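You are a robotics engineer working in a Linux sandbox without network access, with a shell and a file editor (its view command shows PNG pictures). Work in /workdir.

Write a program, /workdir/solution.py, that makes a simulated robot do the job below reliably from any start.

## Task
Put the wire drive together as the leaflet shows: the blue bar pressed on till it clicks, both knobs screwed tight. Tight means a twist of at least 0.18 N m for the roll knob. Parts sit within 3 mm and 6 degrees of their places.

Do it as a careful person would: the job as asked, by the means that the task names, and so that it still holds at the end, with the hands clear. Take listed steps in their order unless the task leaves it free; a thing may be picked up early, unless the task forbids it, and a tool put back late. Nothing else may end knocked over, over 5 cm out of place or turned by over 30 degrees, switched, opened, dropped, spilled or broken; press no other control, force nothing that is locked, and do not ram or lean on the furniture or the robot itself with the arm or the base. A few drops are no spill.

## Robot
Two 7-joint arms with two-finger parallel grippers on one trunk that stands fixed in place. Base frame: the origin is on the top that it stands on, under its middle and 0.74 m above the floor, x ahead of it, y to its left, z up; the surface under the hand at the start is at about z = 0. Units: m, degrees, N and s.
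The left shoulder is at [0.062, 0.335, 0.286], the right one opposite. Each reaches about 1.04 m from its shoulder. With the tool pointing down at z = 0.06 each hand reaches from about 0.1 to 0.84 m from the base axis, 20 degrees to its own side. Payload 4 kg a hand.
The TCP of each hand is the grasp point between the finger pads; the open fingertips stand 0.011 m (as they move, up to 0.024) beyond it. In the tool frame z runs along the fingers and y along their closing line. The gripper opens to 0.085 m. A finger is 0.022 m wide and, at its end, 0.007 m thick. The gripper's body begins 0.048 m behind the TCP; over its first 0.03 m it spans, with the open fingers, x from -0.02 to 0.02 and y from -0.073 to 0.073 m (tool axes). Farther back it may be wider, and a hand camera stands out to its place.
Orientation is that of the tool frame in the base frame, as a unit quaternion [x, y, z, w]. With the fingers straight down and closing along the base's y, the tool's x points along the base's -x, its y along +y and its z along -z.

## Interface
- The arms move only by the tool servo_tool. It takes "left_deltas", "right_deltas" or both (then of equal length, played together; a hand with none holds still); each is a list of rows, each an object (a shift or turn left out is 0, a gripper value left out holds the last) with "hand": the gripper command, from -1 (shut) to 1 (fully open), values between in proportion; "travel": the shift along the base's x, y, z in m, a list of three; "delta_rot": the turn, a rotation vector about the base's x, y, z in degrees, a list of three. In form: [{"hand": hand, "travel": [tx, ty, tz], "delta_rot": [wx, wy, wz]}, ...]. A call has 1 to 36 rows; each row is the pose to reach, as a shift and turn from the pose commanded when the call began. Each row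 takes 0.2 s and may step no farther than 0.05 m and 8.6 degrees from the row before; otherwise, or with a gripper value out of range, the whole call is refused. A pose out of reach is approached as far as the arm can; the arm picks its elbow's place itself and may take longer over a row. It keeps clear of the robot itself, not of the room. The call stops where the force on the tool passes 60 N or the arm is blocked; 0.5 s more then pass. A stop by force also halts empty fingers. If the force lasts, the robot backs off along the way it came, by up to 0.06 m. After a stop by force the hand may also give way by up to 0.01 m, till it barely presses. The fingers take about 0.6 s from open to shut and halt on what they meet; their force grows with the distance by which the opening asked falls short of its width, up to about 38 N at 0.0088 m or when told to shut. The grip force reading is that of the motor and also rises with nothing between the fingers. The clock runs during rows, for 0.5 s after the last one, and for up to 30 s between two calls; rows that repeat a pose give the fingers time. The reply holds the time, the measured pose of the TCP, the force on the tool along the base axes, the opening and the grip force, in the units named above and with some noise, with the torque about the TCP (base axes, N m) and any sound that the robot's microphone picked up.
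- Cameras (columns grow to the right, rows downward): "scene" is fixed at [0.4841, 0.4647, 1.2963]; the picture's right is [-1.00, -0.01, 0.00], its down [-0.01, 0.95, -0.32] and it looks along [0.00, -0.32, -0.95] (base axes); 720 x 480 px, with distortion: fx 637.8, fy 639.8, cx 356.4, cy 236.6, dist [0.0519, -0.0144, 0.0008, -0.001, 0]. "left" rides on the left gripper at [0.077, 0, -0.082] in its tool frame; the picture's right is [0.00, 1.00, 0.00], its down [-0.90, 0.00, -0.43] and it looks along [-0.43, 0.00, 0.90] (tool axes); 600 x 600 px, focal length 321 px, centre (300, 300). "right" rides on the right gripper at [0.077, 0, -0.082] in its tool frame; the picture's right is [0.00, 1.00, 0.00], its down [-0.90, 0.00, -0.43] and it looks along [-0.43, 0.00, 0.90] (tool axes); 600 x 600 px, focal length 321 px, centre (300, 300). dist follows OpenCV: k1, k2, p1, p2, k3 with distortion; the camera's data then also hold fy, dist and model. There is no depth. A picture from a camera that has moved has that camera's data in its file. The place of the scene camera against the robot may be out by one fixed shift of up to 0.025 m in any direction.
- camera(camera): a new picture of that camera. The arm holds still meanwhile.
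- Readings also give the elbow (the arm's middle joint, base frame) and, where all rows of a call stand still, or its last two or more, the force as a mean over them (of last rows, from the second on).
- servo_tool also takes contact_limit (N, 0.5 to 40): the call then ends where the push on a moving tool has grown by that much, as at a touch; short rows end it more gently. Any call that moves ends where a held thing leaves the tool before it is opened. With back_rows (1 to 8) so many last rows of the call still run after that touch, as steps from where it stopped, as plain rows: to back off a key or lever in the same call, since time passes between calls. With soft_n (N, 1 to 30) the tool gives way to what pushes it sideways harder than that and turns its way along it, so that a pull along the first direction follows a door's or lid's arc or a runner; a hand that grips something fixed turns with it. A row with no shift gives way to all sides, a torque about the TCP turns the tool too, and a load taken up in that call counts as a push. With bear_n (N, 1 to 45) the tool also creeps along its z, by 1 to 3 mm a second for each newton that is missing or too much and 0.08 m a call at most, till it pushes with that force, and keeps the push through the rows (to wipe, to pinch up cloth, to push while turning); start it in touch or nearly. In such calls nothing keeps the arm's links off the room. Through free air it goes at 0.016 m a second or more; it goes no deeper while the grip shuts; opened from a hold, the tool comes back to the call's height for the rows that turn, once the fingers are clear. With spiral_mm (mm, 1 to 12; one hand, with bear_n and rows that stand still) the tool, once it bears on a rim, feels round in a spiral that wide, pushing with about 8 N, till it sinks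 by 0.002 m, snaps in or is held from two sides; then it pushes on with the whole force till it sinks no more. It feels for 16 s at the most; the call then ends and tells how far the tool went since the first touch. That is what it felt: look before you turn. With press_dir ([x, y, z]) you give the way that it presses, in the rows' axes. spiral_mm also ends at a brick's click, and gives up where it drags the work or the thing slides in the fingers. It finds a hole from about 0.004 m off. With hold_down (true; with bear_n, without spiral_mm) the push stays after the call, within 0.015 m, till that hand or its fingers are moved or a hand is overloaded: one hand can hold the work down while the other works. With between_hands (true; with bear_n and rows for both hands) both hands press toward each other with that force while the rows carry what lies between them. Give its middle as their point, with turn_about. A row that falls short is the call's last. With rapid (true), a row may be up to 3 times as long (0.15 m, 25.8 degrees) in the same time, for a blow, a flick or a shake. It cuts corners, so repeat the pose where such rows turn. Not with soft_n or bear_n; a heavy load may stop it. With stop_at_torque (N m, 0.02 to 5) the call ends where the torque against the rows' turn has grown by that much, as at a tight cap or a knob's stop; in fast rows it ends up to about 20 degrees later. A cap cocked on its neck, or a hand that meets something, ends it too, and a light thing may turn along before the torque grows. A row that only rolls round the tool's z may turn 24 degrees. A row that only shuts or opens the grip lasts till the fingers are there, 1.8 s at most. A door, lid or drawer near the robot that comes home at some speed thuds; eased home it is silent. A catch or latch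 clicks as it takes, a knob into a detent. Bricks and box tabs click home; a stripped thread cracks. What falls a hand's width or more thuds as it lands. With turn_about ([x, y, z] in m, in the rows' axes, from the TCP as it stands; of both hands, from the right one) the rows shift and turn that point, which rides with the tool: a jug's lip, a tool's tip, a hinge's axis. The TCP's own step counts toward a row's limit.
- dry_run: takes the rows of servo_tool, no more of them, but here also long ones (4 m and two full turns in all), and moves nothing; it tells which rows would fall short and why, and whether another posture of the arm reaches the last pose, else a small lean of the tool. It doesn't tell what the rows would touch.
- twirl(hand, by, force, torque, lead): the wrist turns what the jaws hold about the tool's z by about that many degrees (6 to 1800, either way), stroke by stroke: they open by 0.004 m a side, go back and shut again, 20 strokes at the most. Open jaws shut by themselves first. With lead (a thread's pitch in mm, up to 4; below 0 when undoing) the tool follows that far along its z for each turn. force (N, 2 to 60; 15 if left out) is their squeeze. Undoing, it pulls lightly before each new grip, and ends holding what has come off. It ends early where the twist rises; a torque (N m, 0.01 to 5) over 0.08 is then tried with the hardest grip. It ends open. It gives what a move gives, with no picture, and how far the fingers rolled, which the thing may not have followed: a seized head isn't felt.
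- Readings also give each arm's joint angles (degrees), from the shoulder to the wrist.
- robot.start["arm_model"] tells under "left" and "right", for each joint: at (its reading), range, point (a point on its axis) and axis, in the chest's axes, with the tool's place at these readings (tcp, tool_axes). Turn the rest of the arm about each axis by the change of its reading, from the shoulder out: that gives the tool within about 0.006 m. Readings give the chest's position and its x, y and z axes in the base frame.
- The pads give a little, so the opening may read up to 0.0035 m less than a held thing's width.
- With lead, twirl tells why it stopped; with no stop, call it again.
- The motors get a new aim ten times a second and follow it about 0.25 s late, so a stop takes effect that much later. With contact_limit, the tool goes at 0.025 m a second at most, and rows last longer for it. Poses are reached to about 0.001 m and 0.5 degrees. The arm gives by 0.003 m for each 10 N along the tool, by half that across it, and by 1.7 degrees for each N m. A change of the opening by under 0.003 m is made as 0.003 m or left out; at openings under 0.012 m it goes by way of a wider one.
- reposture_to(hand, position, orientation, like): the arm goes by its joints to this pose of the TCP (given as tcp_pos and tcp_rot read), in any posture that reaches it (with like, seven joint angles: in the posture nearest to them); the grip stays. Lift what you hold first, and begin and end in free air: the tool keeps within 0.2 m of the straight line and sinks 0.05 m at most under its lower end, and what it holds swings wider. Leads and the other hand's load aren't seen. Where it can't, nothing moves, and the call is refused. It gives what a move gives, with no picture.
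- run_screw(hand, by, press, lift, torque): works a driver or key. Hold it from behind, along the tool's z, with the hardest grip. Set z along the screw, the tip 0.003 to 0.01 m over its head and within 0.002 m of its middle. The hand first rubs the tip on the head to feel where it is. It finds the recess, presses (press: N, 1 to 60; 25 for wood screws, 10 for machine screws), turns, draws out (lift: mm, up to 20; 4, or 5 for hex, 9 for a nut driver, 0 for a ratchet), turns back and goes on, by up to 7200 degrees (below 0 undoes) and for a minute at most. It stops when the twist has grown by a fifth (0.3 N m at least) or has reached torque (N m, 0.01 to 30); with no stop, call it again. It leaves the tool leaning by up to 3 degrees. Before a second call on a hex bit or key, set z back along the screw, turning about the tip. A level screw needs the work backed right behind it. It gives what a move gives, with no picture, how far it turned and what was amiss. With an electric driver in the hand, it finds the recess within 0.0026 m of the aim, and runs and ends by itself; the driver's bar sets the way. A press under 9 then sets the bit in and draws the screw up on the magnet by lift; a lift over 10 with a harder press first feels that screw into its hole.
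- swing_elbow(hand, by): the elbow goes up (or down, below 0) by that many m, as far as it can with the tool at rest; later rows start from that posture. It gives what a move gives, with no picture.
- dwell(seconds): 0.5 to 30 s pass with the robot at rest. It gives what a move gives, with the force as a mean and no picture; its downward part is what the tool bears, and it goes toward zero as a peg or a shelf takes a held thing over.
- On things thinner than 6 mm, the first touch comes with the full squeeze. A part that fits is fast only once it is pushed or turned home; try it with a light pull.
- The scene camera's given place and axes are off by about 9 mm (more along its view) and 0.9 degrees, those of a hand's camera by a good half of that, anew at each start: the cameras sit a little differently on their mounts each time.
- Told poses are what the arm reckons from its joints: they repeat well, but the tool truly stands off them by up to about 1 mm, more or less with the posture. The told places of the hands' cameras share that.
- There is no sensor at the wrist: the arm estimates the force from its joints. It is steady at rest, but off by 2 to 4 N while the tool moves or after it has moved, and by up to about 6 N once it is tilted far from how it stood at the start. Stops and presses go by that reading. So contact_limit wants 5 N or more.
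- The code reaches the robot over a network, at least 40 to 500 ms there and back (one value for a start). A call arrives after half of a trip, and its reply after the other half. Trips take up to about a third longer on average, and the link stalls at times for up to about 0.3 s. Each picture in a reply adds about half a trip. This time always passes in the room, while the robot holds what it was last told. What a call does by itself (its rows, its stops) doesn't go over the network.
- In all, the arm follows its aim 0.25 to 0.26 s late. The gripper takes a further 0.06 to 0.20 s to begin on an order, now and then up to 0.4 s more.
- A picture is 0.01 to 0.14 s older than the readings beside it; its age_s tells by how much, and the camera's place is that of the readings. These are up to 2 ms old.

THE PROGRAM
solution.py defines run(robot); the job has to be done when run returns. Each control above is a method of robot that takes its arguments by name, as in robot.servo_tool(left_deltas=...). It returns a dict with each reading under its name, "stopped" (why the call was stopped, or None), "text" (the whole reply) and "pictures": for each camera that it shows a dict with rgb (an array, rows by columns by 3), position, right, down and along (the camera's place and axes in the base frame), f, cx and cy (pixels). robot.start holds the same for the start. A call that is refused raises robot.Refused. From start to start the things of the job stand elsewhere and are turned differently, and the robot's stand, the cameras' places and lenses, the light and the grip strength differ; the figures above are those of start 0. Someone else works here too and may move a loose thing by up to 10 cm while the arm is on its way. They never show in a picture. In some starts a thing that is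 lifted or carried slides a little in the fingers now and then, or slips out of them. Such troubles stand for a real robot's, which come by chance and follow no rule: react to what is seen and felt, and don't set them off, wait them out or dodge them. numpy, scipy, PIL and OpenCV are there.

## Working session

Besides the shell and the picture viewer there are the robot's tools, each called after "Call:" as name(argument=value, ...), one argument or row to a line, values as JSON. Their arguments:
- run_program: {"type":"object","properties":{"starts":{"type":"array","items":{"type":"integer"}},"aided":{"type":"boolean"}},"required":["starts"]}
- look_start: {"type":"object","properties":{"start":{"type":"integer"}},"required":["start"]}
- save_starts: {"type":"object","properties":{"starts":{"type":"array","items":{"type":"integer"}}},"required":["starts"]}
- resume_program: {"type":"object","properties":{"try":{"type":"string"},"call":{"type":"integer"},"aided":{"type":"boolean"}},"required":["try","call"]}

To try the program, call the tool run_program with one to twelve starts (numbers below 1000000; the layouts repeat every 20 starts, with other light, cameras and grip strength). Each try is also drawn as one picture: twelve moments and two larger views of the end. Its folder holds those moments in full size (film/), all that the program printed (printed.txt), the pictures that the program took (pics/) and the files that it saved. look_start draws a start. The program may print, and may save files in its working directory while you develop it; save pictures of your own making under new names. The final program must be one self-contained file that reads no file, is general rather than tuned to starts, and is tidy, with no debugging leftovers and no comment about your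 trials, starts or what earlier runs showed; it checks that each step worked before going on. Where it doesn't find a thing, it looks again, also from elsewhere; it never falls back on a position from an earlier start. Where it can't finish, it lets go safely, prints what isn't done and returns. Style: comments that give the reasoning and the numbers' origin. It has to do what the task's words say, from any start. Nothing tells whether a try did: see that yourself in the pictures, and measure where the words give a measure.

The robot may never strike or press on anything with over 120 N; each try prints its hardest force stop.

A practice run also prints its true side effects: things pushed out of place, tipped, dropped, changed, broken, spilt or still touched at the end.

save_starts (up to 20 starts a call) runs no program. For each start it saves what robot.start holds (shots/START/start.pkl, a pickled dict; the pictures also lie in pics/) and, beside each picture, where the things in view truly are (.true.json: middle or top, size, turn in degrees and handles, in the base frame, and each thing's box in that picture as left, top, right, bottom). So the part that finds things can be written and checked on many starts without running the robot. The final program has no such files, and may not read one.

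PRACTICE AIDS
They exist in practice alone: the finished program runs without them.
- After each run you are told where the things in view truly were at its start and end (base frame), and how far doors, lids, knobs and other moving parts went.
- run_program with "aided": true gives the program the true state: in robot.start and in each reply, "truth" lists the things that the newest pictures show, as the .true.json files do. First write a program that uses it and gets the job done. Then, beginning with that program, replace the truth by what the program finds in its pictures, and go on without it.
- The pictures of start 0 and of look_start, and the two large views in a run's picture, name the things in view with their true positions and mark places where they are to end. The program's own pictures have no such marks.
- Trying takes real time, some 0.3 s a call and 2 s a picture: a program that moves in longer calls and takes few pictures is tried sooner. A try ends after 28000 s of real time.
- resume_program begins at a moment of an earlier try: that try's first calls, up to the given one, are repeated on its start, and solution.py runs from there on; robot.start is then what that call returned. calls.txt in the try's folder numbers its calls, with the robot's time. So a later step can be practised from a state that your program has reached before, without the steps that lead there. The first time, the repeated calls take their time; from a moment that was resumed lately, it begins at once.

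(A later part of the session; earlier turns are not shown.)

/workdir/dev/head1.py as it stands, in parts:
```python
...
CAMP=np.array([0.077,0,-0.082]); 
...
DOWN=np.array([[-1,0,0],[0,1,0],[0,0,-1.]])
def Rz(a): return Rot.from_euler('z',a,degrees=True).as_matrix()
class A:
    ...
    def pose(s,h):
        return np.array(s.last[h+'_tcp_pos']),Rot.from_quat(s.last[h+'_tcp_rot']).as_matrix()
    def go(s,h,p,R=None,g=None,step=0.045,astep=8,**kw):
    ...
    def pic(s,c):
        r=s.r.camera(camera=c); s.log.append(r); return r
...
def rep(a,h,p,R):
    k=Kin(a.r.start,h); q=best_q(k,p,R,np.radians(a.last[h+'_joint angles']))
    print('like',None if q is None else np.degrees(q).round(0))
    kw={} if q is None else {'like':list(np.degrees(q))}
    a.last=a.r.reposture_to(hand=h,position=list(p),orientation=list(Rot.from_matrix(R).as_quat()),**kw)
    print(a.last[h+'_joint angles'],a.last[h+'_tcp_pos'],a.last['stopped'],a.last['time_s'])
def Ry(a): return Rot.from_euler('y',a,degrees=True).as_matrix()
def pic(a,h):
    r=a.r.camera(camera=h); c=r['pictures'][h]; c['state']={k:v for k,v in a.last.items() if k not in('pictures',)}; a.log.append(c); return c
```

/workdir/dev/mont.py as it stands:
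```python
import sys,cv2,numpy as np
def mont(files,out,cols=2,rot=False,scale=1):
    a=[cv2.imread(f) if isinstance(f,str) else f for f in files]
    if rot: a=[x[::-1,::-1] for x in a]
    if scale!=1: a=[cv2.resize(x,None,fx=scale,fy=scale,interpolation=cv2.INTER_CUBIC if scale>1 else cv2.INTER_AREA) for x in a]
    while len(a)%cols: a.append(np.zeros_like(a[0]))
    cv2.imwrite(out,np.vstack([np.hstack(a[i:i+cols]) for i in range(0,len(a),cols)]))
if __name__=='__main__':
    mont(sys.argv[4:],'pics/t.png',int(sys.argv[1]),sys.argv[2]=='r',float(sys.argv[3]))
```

Call:
run_program(
  starts=[0],
)

```text
start 0: the program ran to its end; ended at 73 s after 51 calls; force stops 0; side effects: none; picture: runs/004_start0/film.png
truly, at the start (base frame, m): drive roll middle [0.586, -0.111, 0.006], turned 59.0 degrees; pressure roll middle [0.393, 0.044, 0.006], turned -6.0 degrees; drive roll middle [0.267, 0.137, 0.006], turned 83.0 degrees; pressure roll middle [0.36, 0.1, 0.006], turned -108.0 degrees; wire guide middle [0.643, -0.129, 0.013], turned -128.0 degrees; roll knob middle [0.705, -0.105, 0.016], turned -89.0 degrees; roll knob middle [0.291, 0.031, 0.016], turned -168.0 degrees; keeper bar middle [0.38, -0.04, 0.008], turned 81.0 degrees; leaflet middle [0.592, -0.31, 0.133], turned 173.0 degrees
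truly, at the end (base frame, m): drive roll middle [0.586, -0.111, 0.006], turned 59.0 degrees; pressure roll middle [0.393, 0.044, 0.006], turned -6.0 degrees; pressure roll middle [0.36, 0.1, 0.006], turned -108.0 degrees; wire guide middle [0.643, -0.129, 0.013], turned -128.0 degrees; roll knob middle [0.705, -0.105, 0.016], turned -89.0 degrees; roll knob middle [0.291, 0.031, 0.016], turned -168.0 degrees; keeper bar middle [0.38, -0.04, 0.008], turned 81.0 degrees; leaflet middle [0.592, -0.31, 0.133], turned 173.0 degrees
like [  24.   35.    0.   57.  -29.   80. -104.]
[24.5, 35.4, 1.3, 56.6, -29.8, 80.4, -103.1] [0.5504, -0.0497, 0.3495] None 15.0
[28.2, 68.7, 2.6, 1.2, -30.7, 96.9, -118.2] [0.6485, -0.1514, 0.2795]
[38.0, 57.3, 18.6, 33.6, -43.7, 80.0, -108.7] [0.6005, -0.1904, 0.2444]
[46.3, 41.7, 17.7, 65.6, -42.8, 65.0, -102.0] [0.5003, -0.1789, 0.2446]
[53.5, 31.6, 16.9, 84.1, -41.9, 54.9, -101.7] [0.4104, -0.1683, 0.2454]
[51.8, 48.4, 28.4, 72.9, -23.5, 64.4, -111.2] [0.5201, -0.0248, 0.115]
[48.6, 44.8, 19.3, 77.6, -15.6, 60.0, -71.7] [0.5019, -0.0187, 0.1157]
[41.9, 42.4, 8.4, 81.0, -6.5, 57.2, -32.4] [0.4951, -0.0003, 0.1152]
[34.4, 41.7, -1.3, 82.3, 1.1, 55.8, 9.2] [0.5017, 0.0173, 0.1151]
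[26.4, 43.9, -12.3, 79.1, 9.7, 58.1, 49.7] [0.52, 0.0255, 0.1151]
[22.0, 47.5, -21.4, 74.0, 17.8, 61.8, 89.4] [0.5382, 0.0176, 0.115]
[19.0, 51.6, -31.7, 69.5, 26.7, 66.1, 128.3] [0.5453, -0.0005, 0.1144]
```

```bash
cd /workdir; ls runs/004_start0 runs/004_start0/pics; F=$(ls runs/004_start0/pics/*left.png | tail -n +2); python3 dev/mont.py 3 r 1 $(echo $F | cut -d' ' -f2-7)
```

```text
runs/004_start0:
calls.txt
film
film.png
log.pkl
pics
printed.txt
solution.py

runs/004_start0/pics:
000_left.json
000_left.png
000_right.json
000_right.png
000_scene.json
000_scene.png
005_left.json
005_left.png
008_left.json
008_left.png
011_left.json
011_left.png
014_left.json
014_left.png
017_left.json
017_left.png
019_left.json
019_left.png
023_left.json
023_left.png
025_left.json
025_left.png
031_left.json
031_left.png
036_left.json
036_left.png
041_left.json
041_left.png
045_left.json
045_left.png
050_left.json
050_left.png
055_left.json
055_left.png
060_left.json
060_left.png
```

View /workdir/pics/t.png

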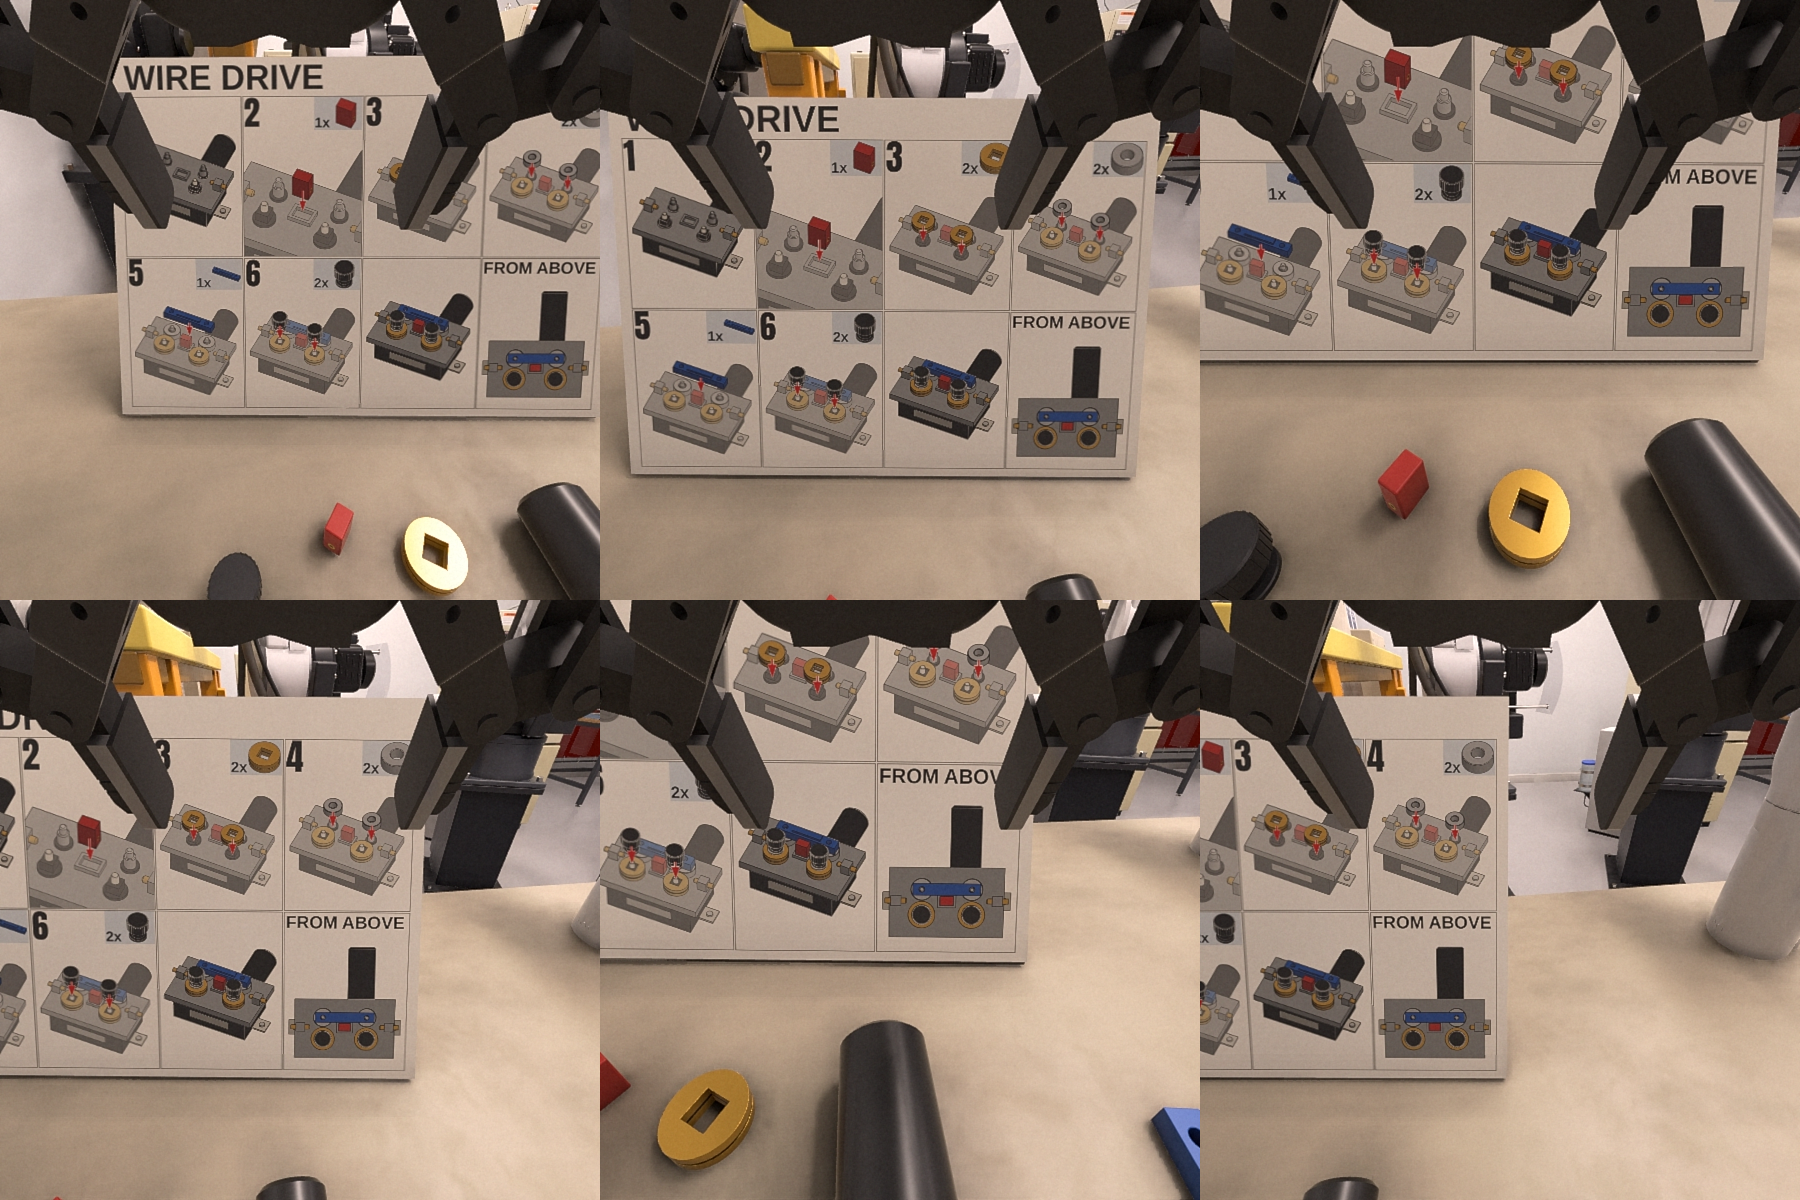

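```bash
cd /workdir; python3 - <<'E'
import sys; sys.path.insert(0,'dev')
from mont import *
P='runs/004_start0/pics/'
ims=[cv2.imread(P+f'{n:03d}_left.png')[::-1,::-1][190:470,150:450] for n in (31,36,41,45,50,60)]
mont(ims,'pics/t.png',3,False,2)
E
```

```text
(no output)
```

View /workdir/pics/t.png

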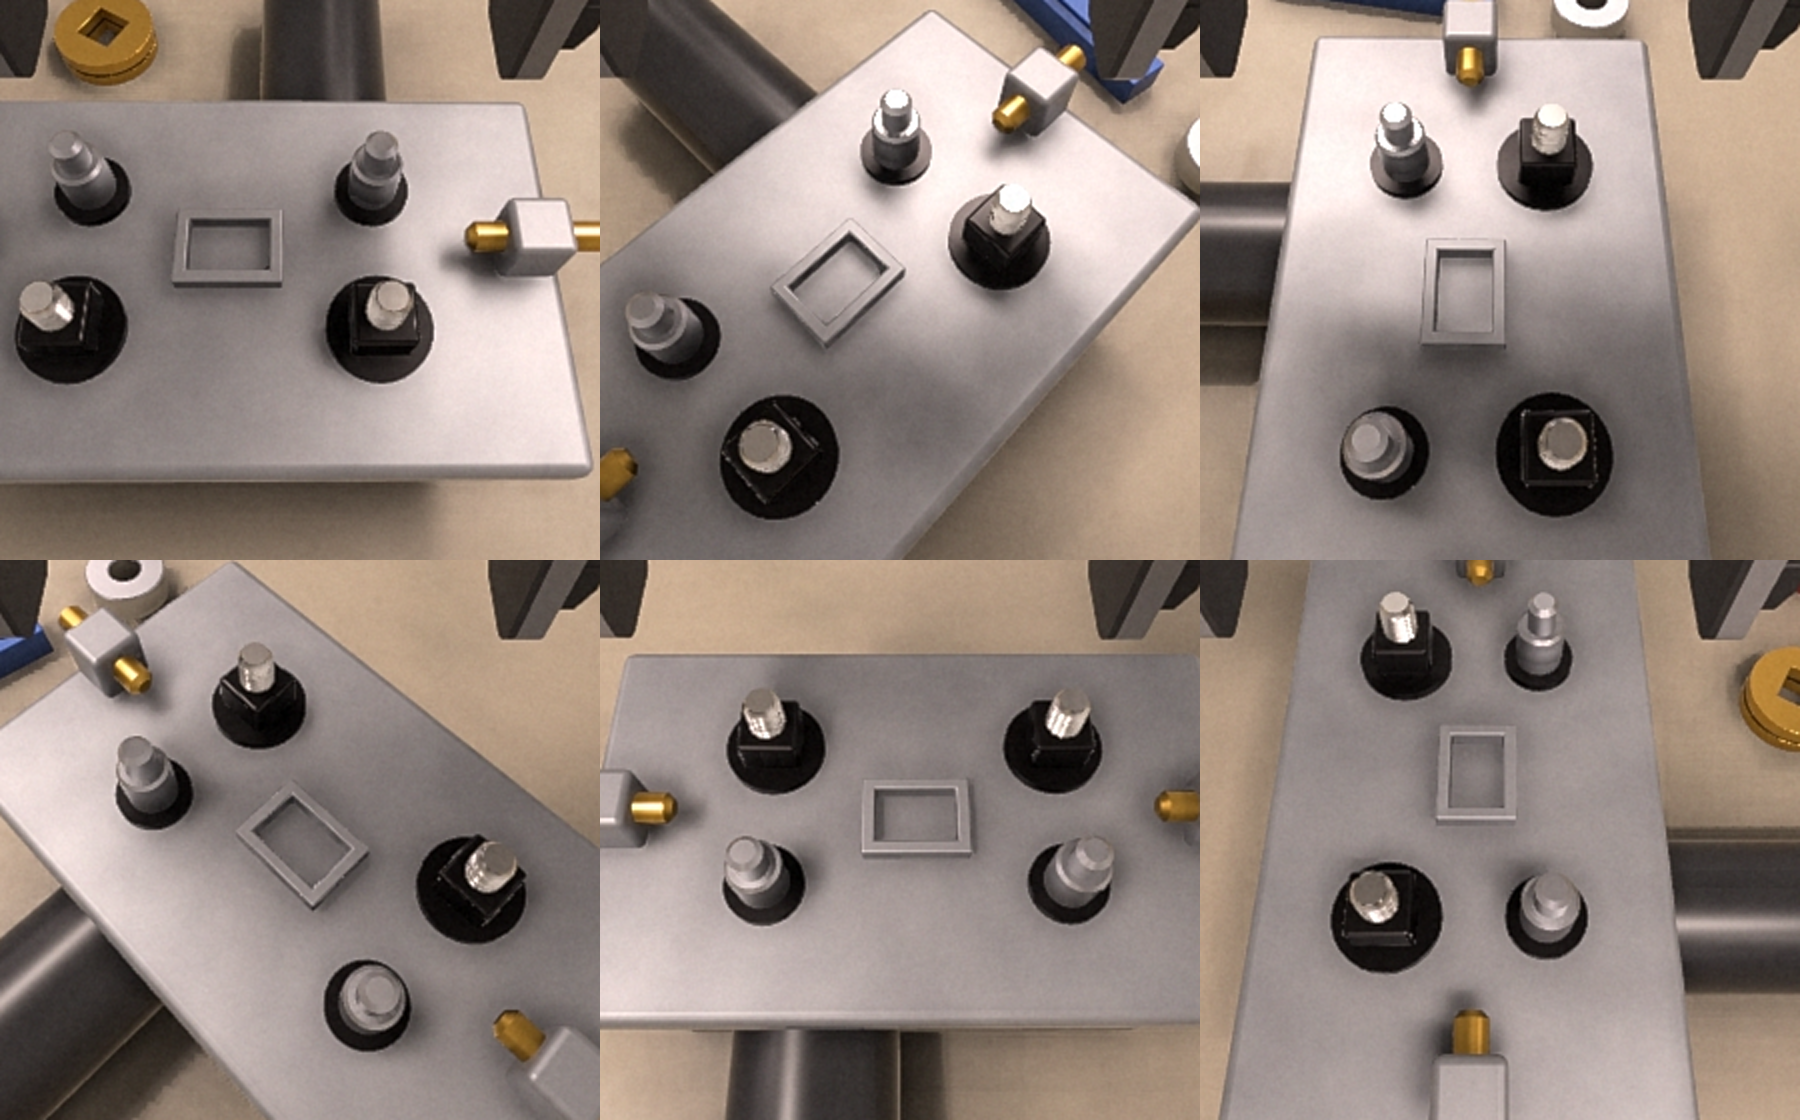

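```bash
cd /workdir; cat dev/head1.py > solution.py; cat >> solution.py <<'E'
def camto(a,h,eye,yaw,pitch):
    R=Rz(yaw)@Ry(-pitch)@DOWN
    return a.go(h,np.array(eye)-R@CAMP,R)
def run(robot):
    a=A(robot)
    a.go('right',[0.3,-0.45,0.42])
    for (x,y),z in (((0.267,0.137),0.012),((0.36,0.1),0.012),((0.291,0.031),0.03),((0.38,-0.04),0.016)):
        a.go('left',[x+0.05,y,0.15],DOWN)
        a.go('left',[x+0.07,y,z+0.03 if x<0.35 else 0.11]); pic(a,'left')
        a.go('left',[x+0.0,y,z+0.03]); pic(a,'left')
        a.go('left',[x,y,0.15])
    a.go('left',[0.45,0.15,0.3])
    R=Rz(-90)@Ry(-50)@DOWN
    rep(a,'left',[0.52,0.1,0.3],R)
    for x in (0.52,0.49,0.55):
        camto(a,'left',[x,0.10,0.10],-90,50); pic(a,'left'); print(a.last['left_joint angles'],a.last['left_tcp_pos'])
    camto(a,'left',[0.52,0.12,0.2],-90,50)
    camto(a,'left',[0.29,0.11,0.2],-90,45)
    camto(a,'left',[0.29,0.11,0.05],-90,45); pic(a,'left'); print(a.last['left_joint angles'],a.last['left_tcp_pos'])
    camto(a,'left',[0.29,0.11,0.15],-90,45)
    camto(a,'left',[0.27,0.21,0.15],-90,45)
    camto(a,'left',[0.27,0.21,0.05],-90,45); pic(a,'left'); print(a.last['left_joint angles'],a.last['left_tcp_pos'])
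    camto(a,'left',[0.27,0.21,0.2],-90,45)
    camto(a,'left',[0.66,-0.03,0.2],-90,25)
    camto(a,'left',[0.66,-0.06,0.07],-90,25); pic(a,'left'); print(a.last['left_joint angles'],a.last['left_tcp_pos'])
    camto(a,'left',[0.66,-0.03,0.2],-90,25)
    pickle.dump(a.log,open('log.pkl','wb'))
E
```

```text
(no output)
```

Call:
run_program(
  starts=[0],
)

```text
start 0: the program ran to its end; ended at 70 s after 46 calls; force stops 0; side effects: none; picture: runs/005_start0/film.png
truly, at the start (base frame, m): drive roll middle [0.586, -0.111, 0.006], turned 59.0 degrees; pressure roll middle [0.393, 0.044, 0.006], turned -6.0 degrees; drive roll middle [0.267, 0.137, 0.006], turned 83.0 degrees; pressure roll middle [0.36, 0.1, 0.006], turned -108.0 degrees; wire guide middle [0.643, -0.129, 0.013], turned -128.0 degrees; roll knob middle [0.705, -0.105, 0.016], turned -89.0 degrees; roll knob middle [0.291, 0.031, 0.016], turned -168.0 degrees; keeper bar middle [0.38, -0.04, 0.008], turned 81.0 degrees; leaflet middle [0.592, -0.31, 0.133], turned 173.0 degrees
truly, at the end (base frame, m): drive roll middle [0.586, -0.111, 0.006], turned 59.0 degrees; pressure roll middle [0.393, 0.044, 0.006], turned -6.0 degrees; drive roll middle [0.267, 0.137, 0.006], turned 83.0 degrees; wire guide middle [0.643, -0.129, 0.013], turned -128.0 degrees; roll knob middle [0.705, -0.105, 0.016], turned -89.0 degrees; roll knob middle [0.291, 0.031, 0.016], turned -168.0 degrees; keeper bar middle [0.38, -0.04, 0.008], turned 81.0 degrees; leaflet middle [0.592, -0.31, 0.133], turned 173.0 degrees
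like [ -1.  27.   0.  94. -54.  71. -65.]
[-0.6, 26.9, 0.5, 94.1, -54.0, 71.5, -64.3] [0.5201, 0.1, 0.3003] None 42.3
[7.8, 47.5, -7.6, 101.3, -71.5, 45.8, -43.6] [0.5201, -0.0124, 0.1057]
[6.9, 45.6, -9.7, 107.5, -75.7, 43.3, -37.9] [0.4898, -0.0118, 0.107]
[8.3, 49.6, -6.1, 94.9, -67.9, 48.3, -48.3] [0.5503, -0.013, 0.1054]
[28.8, 46.3, 3.2, 143.0, -122.9, 51.4, 9.5] [0.2888, -0.0024, 0.0467]
[-37.4, 45.4, -69.1, 144.8, -129.4, 1.0, 21.8] [0.2768, 0.0762, 0.1439]
[18.5, 82.7, -65.3, 34.3, -132.0, -64.0, 45.1] [0.6599, -0.1638, 0.0291]
```

```bash
cd /workdir; ls runs/005_start0/pics/*png; python3 - <<'E'
import sys,pickle; sys.path.insert(0,'dev')
from mont import *
L=pickle.load(open('runs/005_start0/log.pkl','rb'))
ims=[c['rgb'][::-1,::-1,::-1] for c in L]
mont([ims[i] for i in (0,1,2,4,11,13)],'pics/t.png',3,False,1)
mont([ims[8][200:450,100:500],ims[9][200:450,100:500]],'pics/t2.png',1,False,3)
E
```

```text
runs/005_start0/pics/000_left.png
runs/005_start0/pics/000_right.png
runs/005_start0/pics/000_scene.png
runs/005_start0/pics/004_left.png
runs/005_start0/pics/007_left.png
runs/005_start0/pics/012_left.png
runs/005_start0/pics/014_left.png
runs/005_start0/pics/019_left.png
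runs/005_start0/pics/021_left.png
runs/005_start0/pics/026_left.png
runs/005_start0/pics/028_left.png
runs/005_start0/pics/035_left.png
runs/005_start0/pics/037_left.png
runs/005_start0/pics/039_left.png
runs/005_start0/pics/045_left.png
runs/005_start0/pics/050_left.png
runs/005_start0/pics/055_left.png
```

View /workdir/pics/t.png

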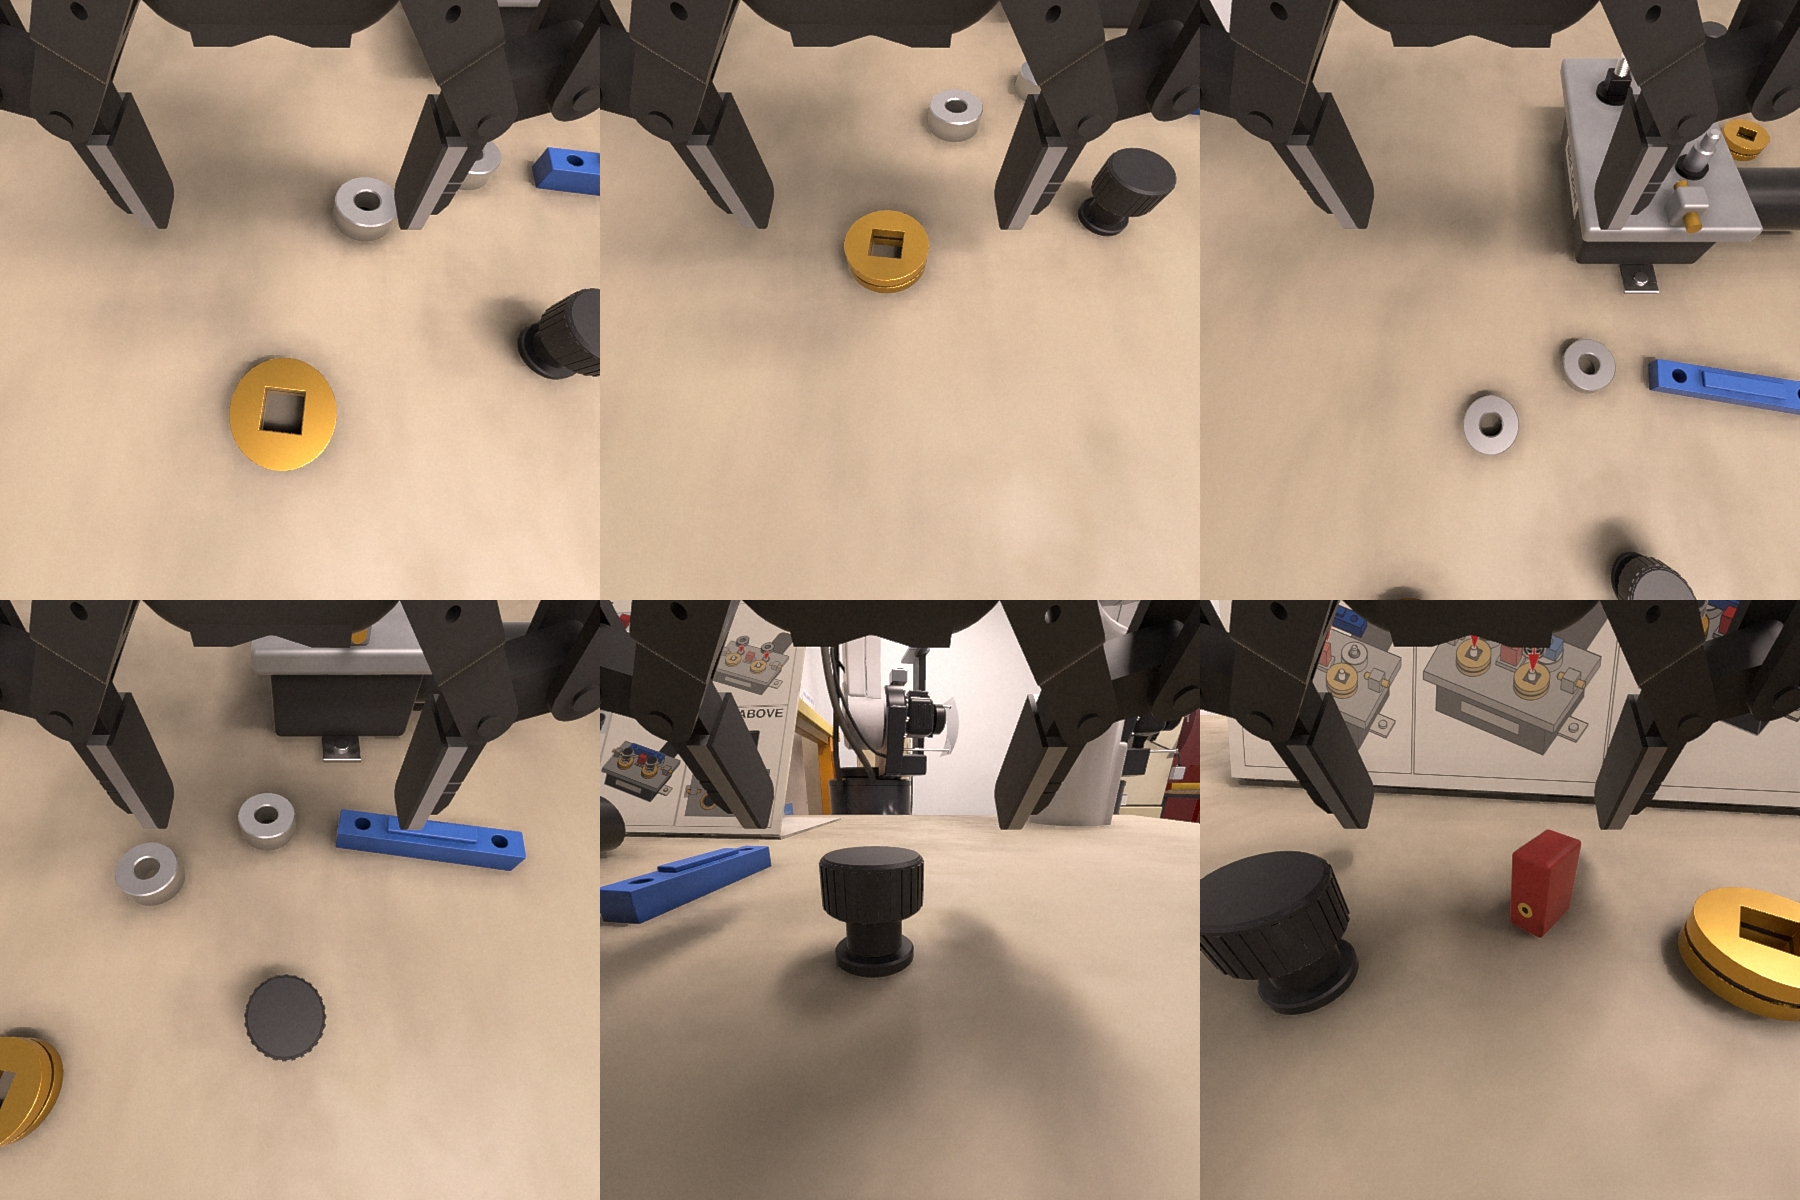

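View /workdir/pics/t2.png

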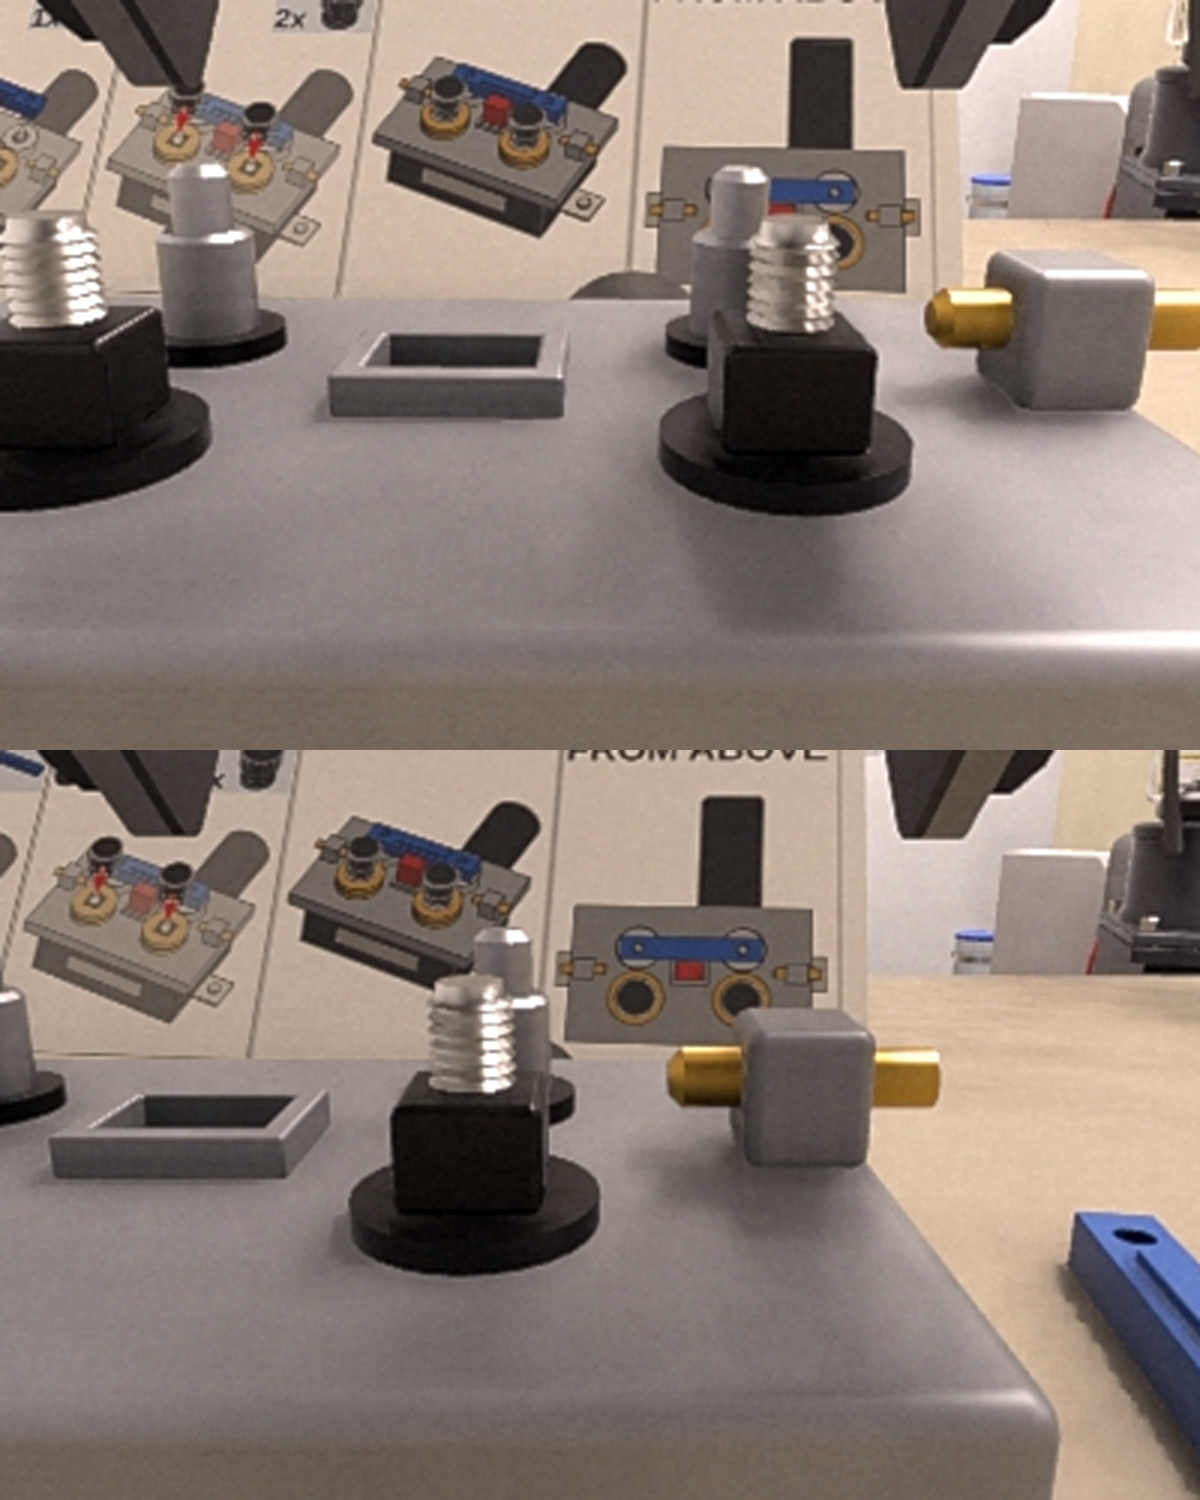

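```bash
cd /workdir; cat > dev/ba0.py <<'E'
import pickle,numpy as np
from scipy.spatial.transform import Rotation as Rot
from scipy.optimize import least_squares
np.set_printoptions(precision=4,suppress=True,linewidth=150)
L4=pickle.load(open('runs/004_start0/log.pkl','rb')); L5=pickle.load(open('runs/005_start0/log.pkl','rb'))
def px(x,y,ox,oy,sc=2,c=(150,190)): return np.array([599-(c[0]+(x-ox+.5)/sc-.5),599-(c[1]+(y-oy+.5)/sc-.5)])
V=[]
def add(c,ox,oy,pts,**k): V.append((c,{n:px(*p,ox,oy,**k) for n,p in pts.items()}))
add(L4[8],0,0,dict(A=(65,146),B=(381,146),C=(36,297),D=(393,296),sA=(177,209),sB=(282,209),sD=(282,283),sC=(172,282)))
add(L4[9],600,0,dict(B=(896,101),A=(645,308),D=(1014,200),C=(764,440),sB=(851,219),sD=(905,269),sC=(826,345),sA=(772,287)))
add(L4[10],1200,0,dict(B=(1394,114),D=(1551,117),A=(1365,440),C=(1563,440),sB=(1427,239),sD=(1504,239),sC=(1506,345),sA=(1421,344)))
add(L4[11],0,560,dict(D=(256,656),B=(134,750),C=(497,859),A=(378,994)))
add(L4[12],600,560,dict(D=(760,702),C=(1072,702),B=(744,852),A=(1098,852)))
add(L4[14],1200,560,dict(C=(1394,602),A=(1543,602),D=(1371,888),B=(1554,888)))
add(L5[8],0,0,dict(A=(200,169),B=(741,170),C=(50,217),D=(794,221),sC=(329,376),sD=(564,377),sA=(362,333),sB=(569,333)),sc=3,c=(100,200))
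names=sorted({n for c,p in V for n in p})
def res(x):
    r=[]
    for c,p in V:
        R=np.array([c['right'],c['down'],c['along']]).T; t=c['position']+R@x[:3]; R=R@Rot.from_rotvec(x[3:6]).as_matrix()
        for n,uv in p.items():
            i=names.index(n); q=R.T@(x[6+3*i:9+3*i]-t); r+=list(q[:2]/q[2]*c['f']+299.5-uv)
    return np.array(r)
s=least_squares(res,np.r_[np.zeros(6),np.tile([0.53,0,0.07],len(names))])
print(s.x[:3]*1e3,np.degrees(s.x[3:6]),np.sqrt(np.mean(s.fun**2)))
P={n:s.x[6+3*i:9+3*i] for i,n in enumerate(names)}
for n in P: print(n,P[n]*1e3)
for c in L4+L5:
    st=c['state']; R=Rot.from_quat(st['left_tcp_rot']).as_matrix()
    print(R.T@(c['position']-st['left_tcp_pos']),R.T@c['along'],R.T@c['right'],c['age_s'])
print(L4[-1]['state']['text'])
E
python3 dev/ba0.py
```

```text
Traceback (most recent call last):
  File "/workdir/dev/ba0.py", line 15, in <module>
    add(L5[8],0,0,dict(A=(200,169),B=(741,170),C=(50,217),D=(794,221),sC=(329,376),sD=(564,377),sA=(362,333),sB=(569,333)),sc=3,c=(100,200))
    ~~~^^^^^^^^^^^^^^^^^^^^^^^^^^^^^^^^^^^^^^^^^^^^^^^^^^^^^^^^^^^^^^^^^^^^^^^^^^^^^^^^^^^^^^^^^^^^^^^^^^^^^^^^^^^^^^^^^^^^^^^^^^^^^^^^^^^^^
TypeError: add() got multiple values for argument 'c'
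```

```bash
cd /workdir; sed -i 's/def add(c,ox,oy,pts,\*\*k): V.append((c,/def add(cam,ox,oy,pts,**k): V.append((cam,/' dev/ba0.py; python3 dev/ba0.py
```

```text
[-5.855  -3.0515 -2.4546] [ 0.3372 -0.1105 -0.2223] 0.6809604684150768
A [562.695  -16.3734  80.2182]
B [495.9012 -16.448   80.6629]
C [562.2193  17.578   80.365 ]
D [495.8766  17.251   80.4367]
sA [541.4827  -9.8823  61.6291]
sB [517.0009 -10.0181  61.632 ]
sC [541.176    8.1244  62.2135]
sD [516.9366   7.8836  62.222 ]
[ 0.0769 -0.0005 -0.0807] [-0.4288 -0.0005  0.9034] [0.0005 1.     0.0006] 0.046
[ 0.0766 -0.0005 -0.0807] [-0.4318 -0.0004  0.902 ] [-0.0004  1.      0.0004] 0.033
[ 0.076  -0.0004 -0.0813] [-0.4318 -0.0033  0.9021] [-0.0026  1.      0.0025] 0.024
[ 0.0765 -0.0003 -0.0804] [-0.43    0.0002  0.9028] [ 0.0006  1.     -0.    ] 0.034
[ 0.0762 -0.0005 -0.0805] [-0.4297 -0.0036  0.903 ] [0.0001 0.9999 0.004 ] 0.037
[ 0.0763 -0.0003 -0.0809] [-0.4289  0.0021  0.9034] [ 0.0016  1.     -0.0017] 0.018
[ 0.0764 -0.0005 -0.0801] [-0.4301 -0.0004  0.9027] [0.0012 1.     0.0011] 0.044
[ 0.0774  0.0007 -0.0808] [-0.4258 -0.0015  0.9048] [0.0006 1.0001 0.0019] 0.035
[ 0.0767 -0.0005 -0.0806] [-0.4282 -0.0015  0.9037] [0.     1.     0.0016] 0.028
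[ 0.0766 -0.0005 -0.08  ] [-0.4306 -0.0033  0.9026] [-0.0009  1.      0.0033] 0.042
[ 0.0762 -0.     -0.0803] [-0.4311 -0.0017  0.9023] [0.0006 1.     0.0022] 0.03
[ 0.0769  0.0004 -0.0806] [-0.4304  0.0005  0.9027] [ 0.0014  1.     -0.    ] 0.026
[ 0.0774  0.0005 -0.0806] [-0.4324 -0.0002  0.9017] [0.     1.     0.0003] 0.023
[ 0.0775  0.0003 -0.0804] [-0.4307  0.0019  0.9024] [ 0.0023  1.     -0.0011] 0.048
[ 0.0777 -0.0001 -0.0806] [-0.4312  0.0012  0.9022] [ 0.      1.     -0.0014] 0.045
[ 0.0772 -0.0002 -0.0811] [-0.4334  0.0002  0.9013] [-0.0001  1.     -0.0003] 0.028
[ 0.0777 -0.0003 -0.0808] [-0.429   0.0015  0.9034] [-0.0002  1.     -0.0018] 0.029
[ 0.0774 -0.0002 -0.081 ] [-0.4311  0.0002  0.9024] [0.0005 1.     0.    ] 0.023
[ 0.0769 -0.     -0.0813] [-0.4301  0.0007  0.9027] [ 0.0005  1.     -0.0005] 0.027
[ 0.0765 -0.001  -0.0809] [-0.4307  0.0011  0.9025] [ 0.0008  1.     -0.0008] 0.036
[ 0.0771 -0.0002 -0.0807] [-0.4269  0.0003  0.9043] [ 0.0004  1.     -0.0001] 0.024
[ 0.0778 -0.0003 -0.0804] [-0.431   0.001   0.9023] [-0.0006  1.     -0.0015] 0.036
[ 0.0774 -0.     -0.0809] [-0.4294  0.0006  0.9032] [-0.0006  1.     -0.0011] 0.021
[ 0.0774 -0.0005 -0.0802] [-0.4294  0.0002  0.9031] [ 0.0004  1.     -0.0001] 0.021
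[ 0.0774 -0.0002 -0.0805] [-0.4296 -0.0029  0.903 ] [-0.0031  1.      0.0018] 0.04
[ 0.0771 -0.0011 -0.0805] [-0.4308  0.0035  0.9025] [ 0.0013  1.     -0.0032] 0.031
[ 0.0769 -0.0001 -0.081 ] [-0.4286  0.0003  0.9034] [0.0011 1.     0.0003] 0.046
[ 0.0771 -0.0004 -0.0809] [-0.4294  0.0019  0.9031] [ 0.0011  1.     -0.0016] 0.037
[ 0.0773  0.0003 -0.0804] [-0.4296  0.0028  0.903 ] [ 0.0024  1.     -0.0019] 0.028
time_s: 71.1
left_tcp_pos: [0.5453, -0.0005, 0.1144]
left_tcp_rot: [-0.001, 1.0, 0.0, -0.002]
left_wrist_force: [-0.5, 0.8, -0.4]
left_torque: [0.16, -0.02, -0.09]
left_grip_width: 0.0852
left_grasp_force: 0.0
left_joint angles: [19.0, 51.6, -31.7, 69.5, 26.7, 66.1, 128.3]
left_elbow: [0.372, 0.229, 0.5497]
right_tcp_pos: [0.3002, -0.4496, 0.4199]
right_tcp_rot: [-0.001, 1.0, -0.002, 0.001]
right_wrist_force: [1.4, 1.0, 0.5]
right_torque: [-0.11, 0.28, -0.11]
right_grip_width: 0.0852
right_grasp_force: 0.0
right_joint angles: [-93.5, 36.4, -122.5, 90.3, 32.0, 108.3, 156.3]
right_elbow: [0.0299, -0.574, 0.6279]
left joints allow a turn about the tool's z of: [60.0, -350.0]
chest position: [0.0002, -0.0001, 0.2859]
chest axes: [[1.0, 0.0, 0.0], [0.0, 1.0, 0.0], [0.0, 0.0, 1.0]]
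```

```bash
cd /workdir; cat > dev/fit0.py <<'E'
import pickle,numpy as np,cv2,sys
from scipy.spatial.transform import Rotation as Rot
from scipy.optimize import least_squares
sys.path.insert(0,'dev')
from mont import mont
np.set_printoptions(precision=3,suppress=True,linewidth=150)
def Rz(a): return Rot.from_euler('z',a,degrees=True).as_matrix()
def campose(c,he):
    R=np.array([c['right'],c['down'],c['along']]).T; U,_,Vt=np.linalg.svd(R); R=U@Vt
    return R@Rot.from_rotvec(he[3:6],degrees=True).as_matrix(),c['position']*1e3+R@he[:3]
def proj(R,t,P):
    q=(P-t)@R; return q[:,:2]/q[:,2:]*320.8+299.5
def circ(x,y,z,r,n=48,a0=0,a1=360):
    a=np.radians(np.linspace(a0,a1,n,endpoint=False)); 
    return np.c_[x+r*np.cos(a),y+r*np.sin(a),np.full(n,z)]
def rect(x0,x1,y0,y1,z):
    return np.array([[x0,y0,z],[x1,y0,z],[x1,y1,z],[x0,y1,z]],float)
def box(x0,x1,y0,y1,z0,z1):
    a,b=rect(x0,x1,y0,y1,z0),rect(x0,x1,y0,y1,z1)
    return [a,b]+[np.array([a[i],b[i]]) for i in range(4)]
def draw(c,he,pose,curves,crop,sc=4,col=(0,255,0)):
    R,t=campose(c,he)
    im=cv2.resize(np.ascontiguousarray(c['rgb'][:,:,::-1]),None,fx=sc,fy=sc,interpolation=cv2.INTER_CUBIC)
    im=(255*(im/255.)**0.7).astype(np.uint8)
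    for P in curves:
        uv=(proj(R,t,P@Rz(pose[3]).T+pose[:3])+.5)*sc-.5
        cv2.polylines(im,[(uv*16).astype(np.int32)],True,col,1,cv2.LINE_AA,4)
    y0,y1,x0,x1=crop
    return im[::-1,::-1][y0*sc:y1*sc,x0*sc:x1*sc]
E
cat > /tmp/a.py <<'E'
import sys; sys.path.insert(0,'dev')
from fit0 import *
L4=pickle.load(open('runs/004_start0/log.pkl','rb')); L5=pickle.load(open('runs/005_start0/log.pkl','rb'))
he=np.array([-5.855,-3.0515,-2.4546,0.3372,-0.1105,-0.2223]); pose=np.array([529.2,0.5,0,0.3])
cv=[]
for s in(-1,1):
    x=33.3*s
    cv+=[circ(x,17,58,11),circ(x,17,61,11),circ(x,-17,58,8.5),circ(x,-17,61,8.5),circ(x,-17,72,5.5),circ(x,-17,80.4,2.5),circ(x,17,80.4,3)]
    cv+=box(x-6,x+6,11,23,61,71)+box(61*s,75*s,-8,6,58,73)
cv+=box(-12.2,12.2,-10.5,7.5,58,62)+[rect(-9.4,9.4,-7.9,4.9,62)]+box(-75,75,-42,45,50,58)
mont([draw(L5[8],he,pose,cv,(240,480,0,600),3),draw(L4[12],he,pose,cv,(200,500,0,600),3)],'pics/t.png',1)
E
python3 /tmp/a.py
```

```text
(no output)
```

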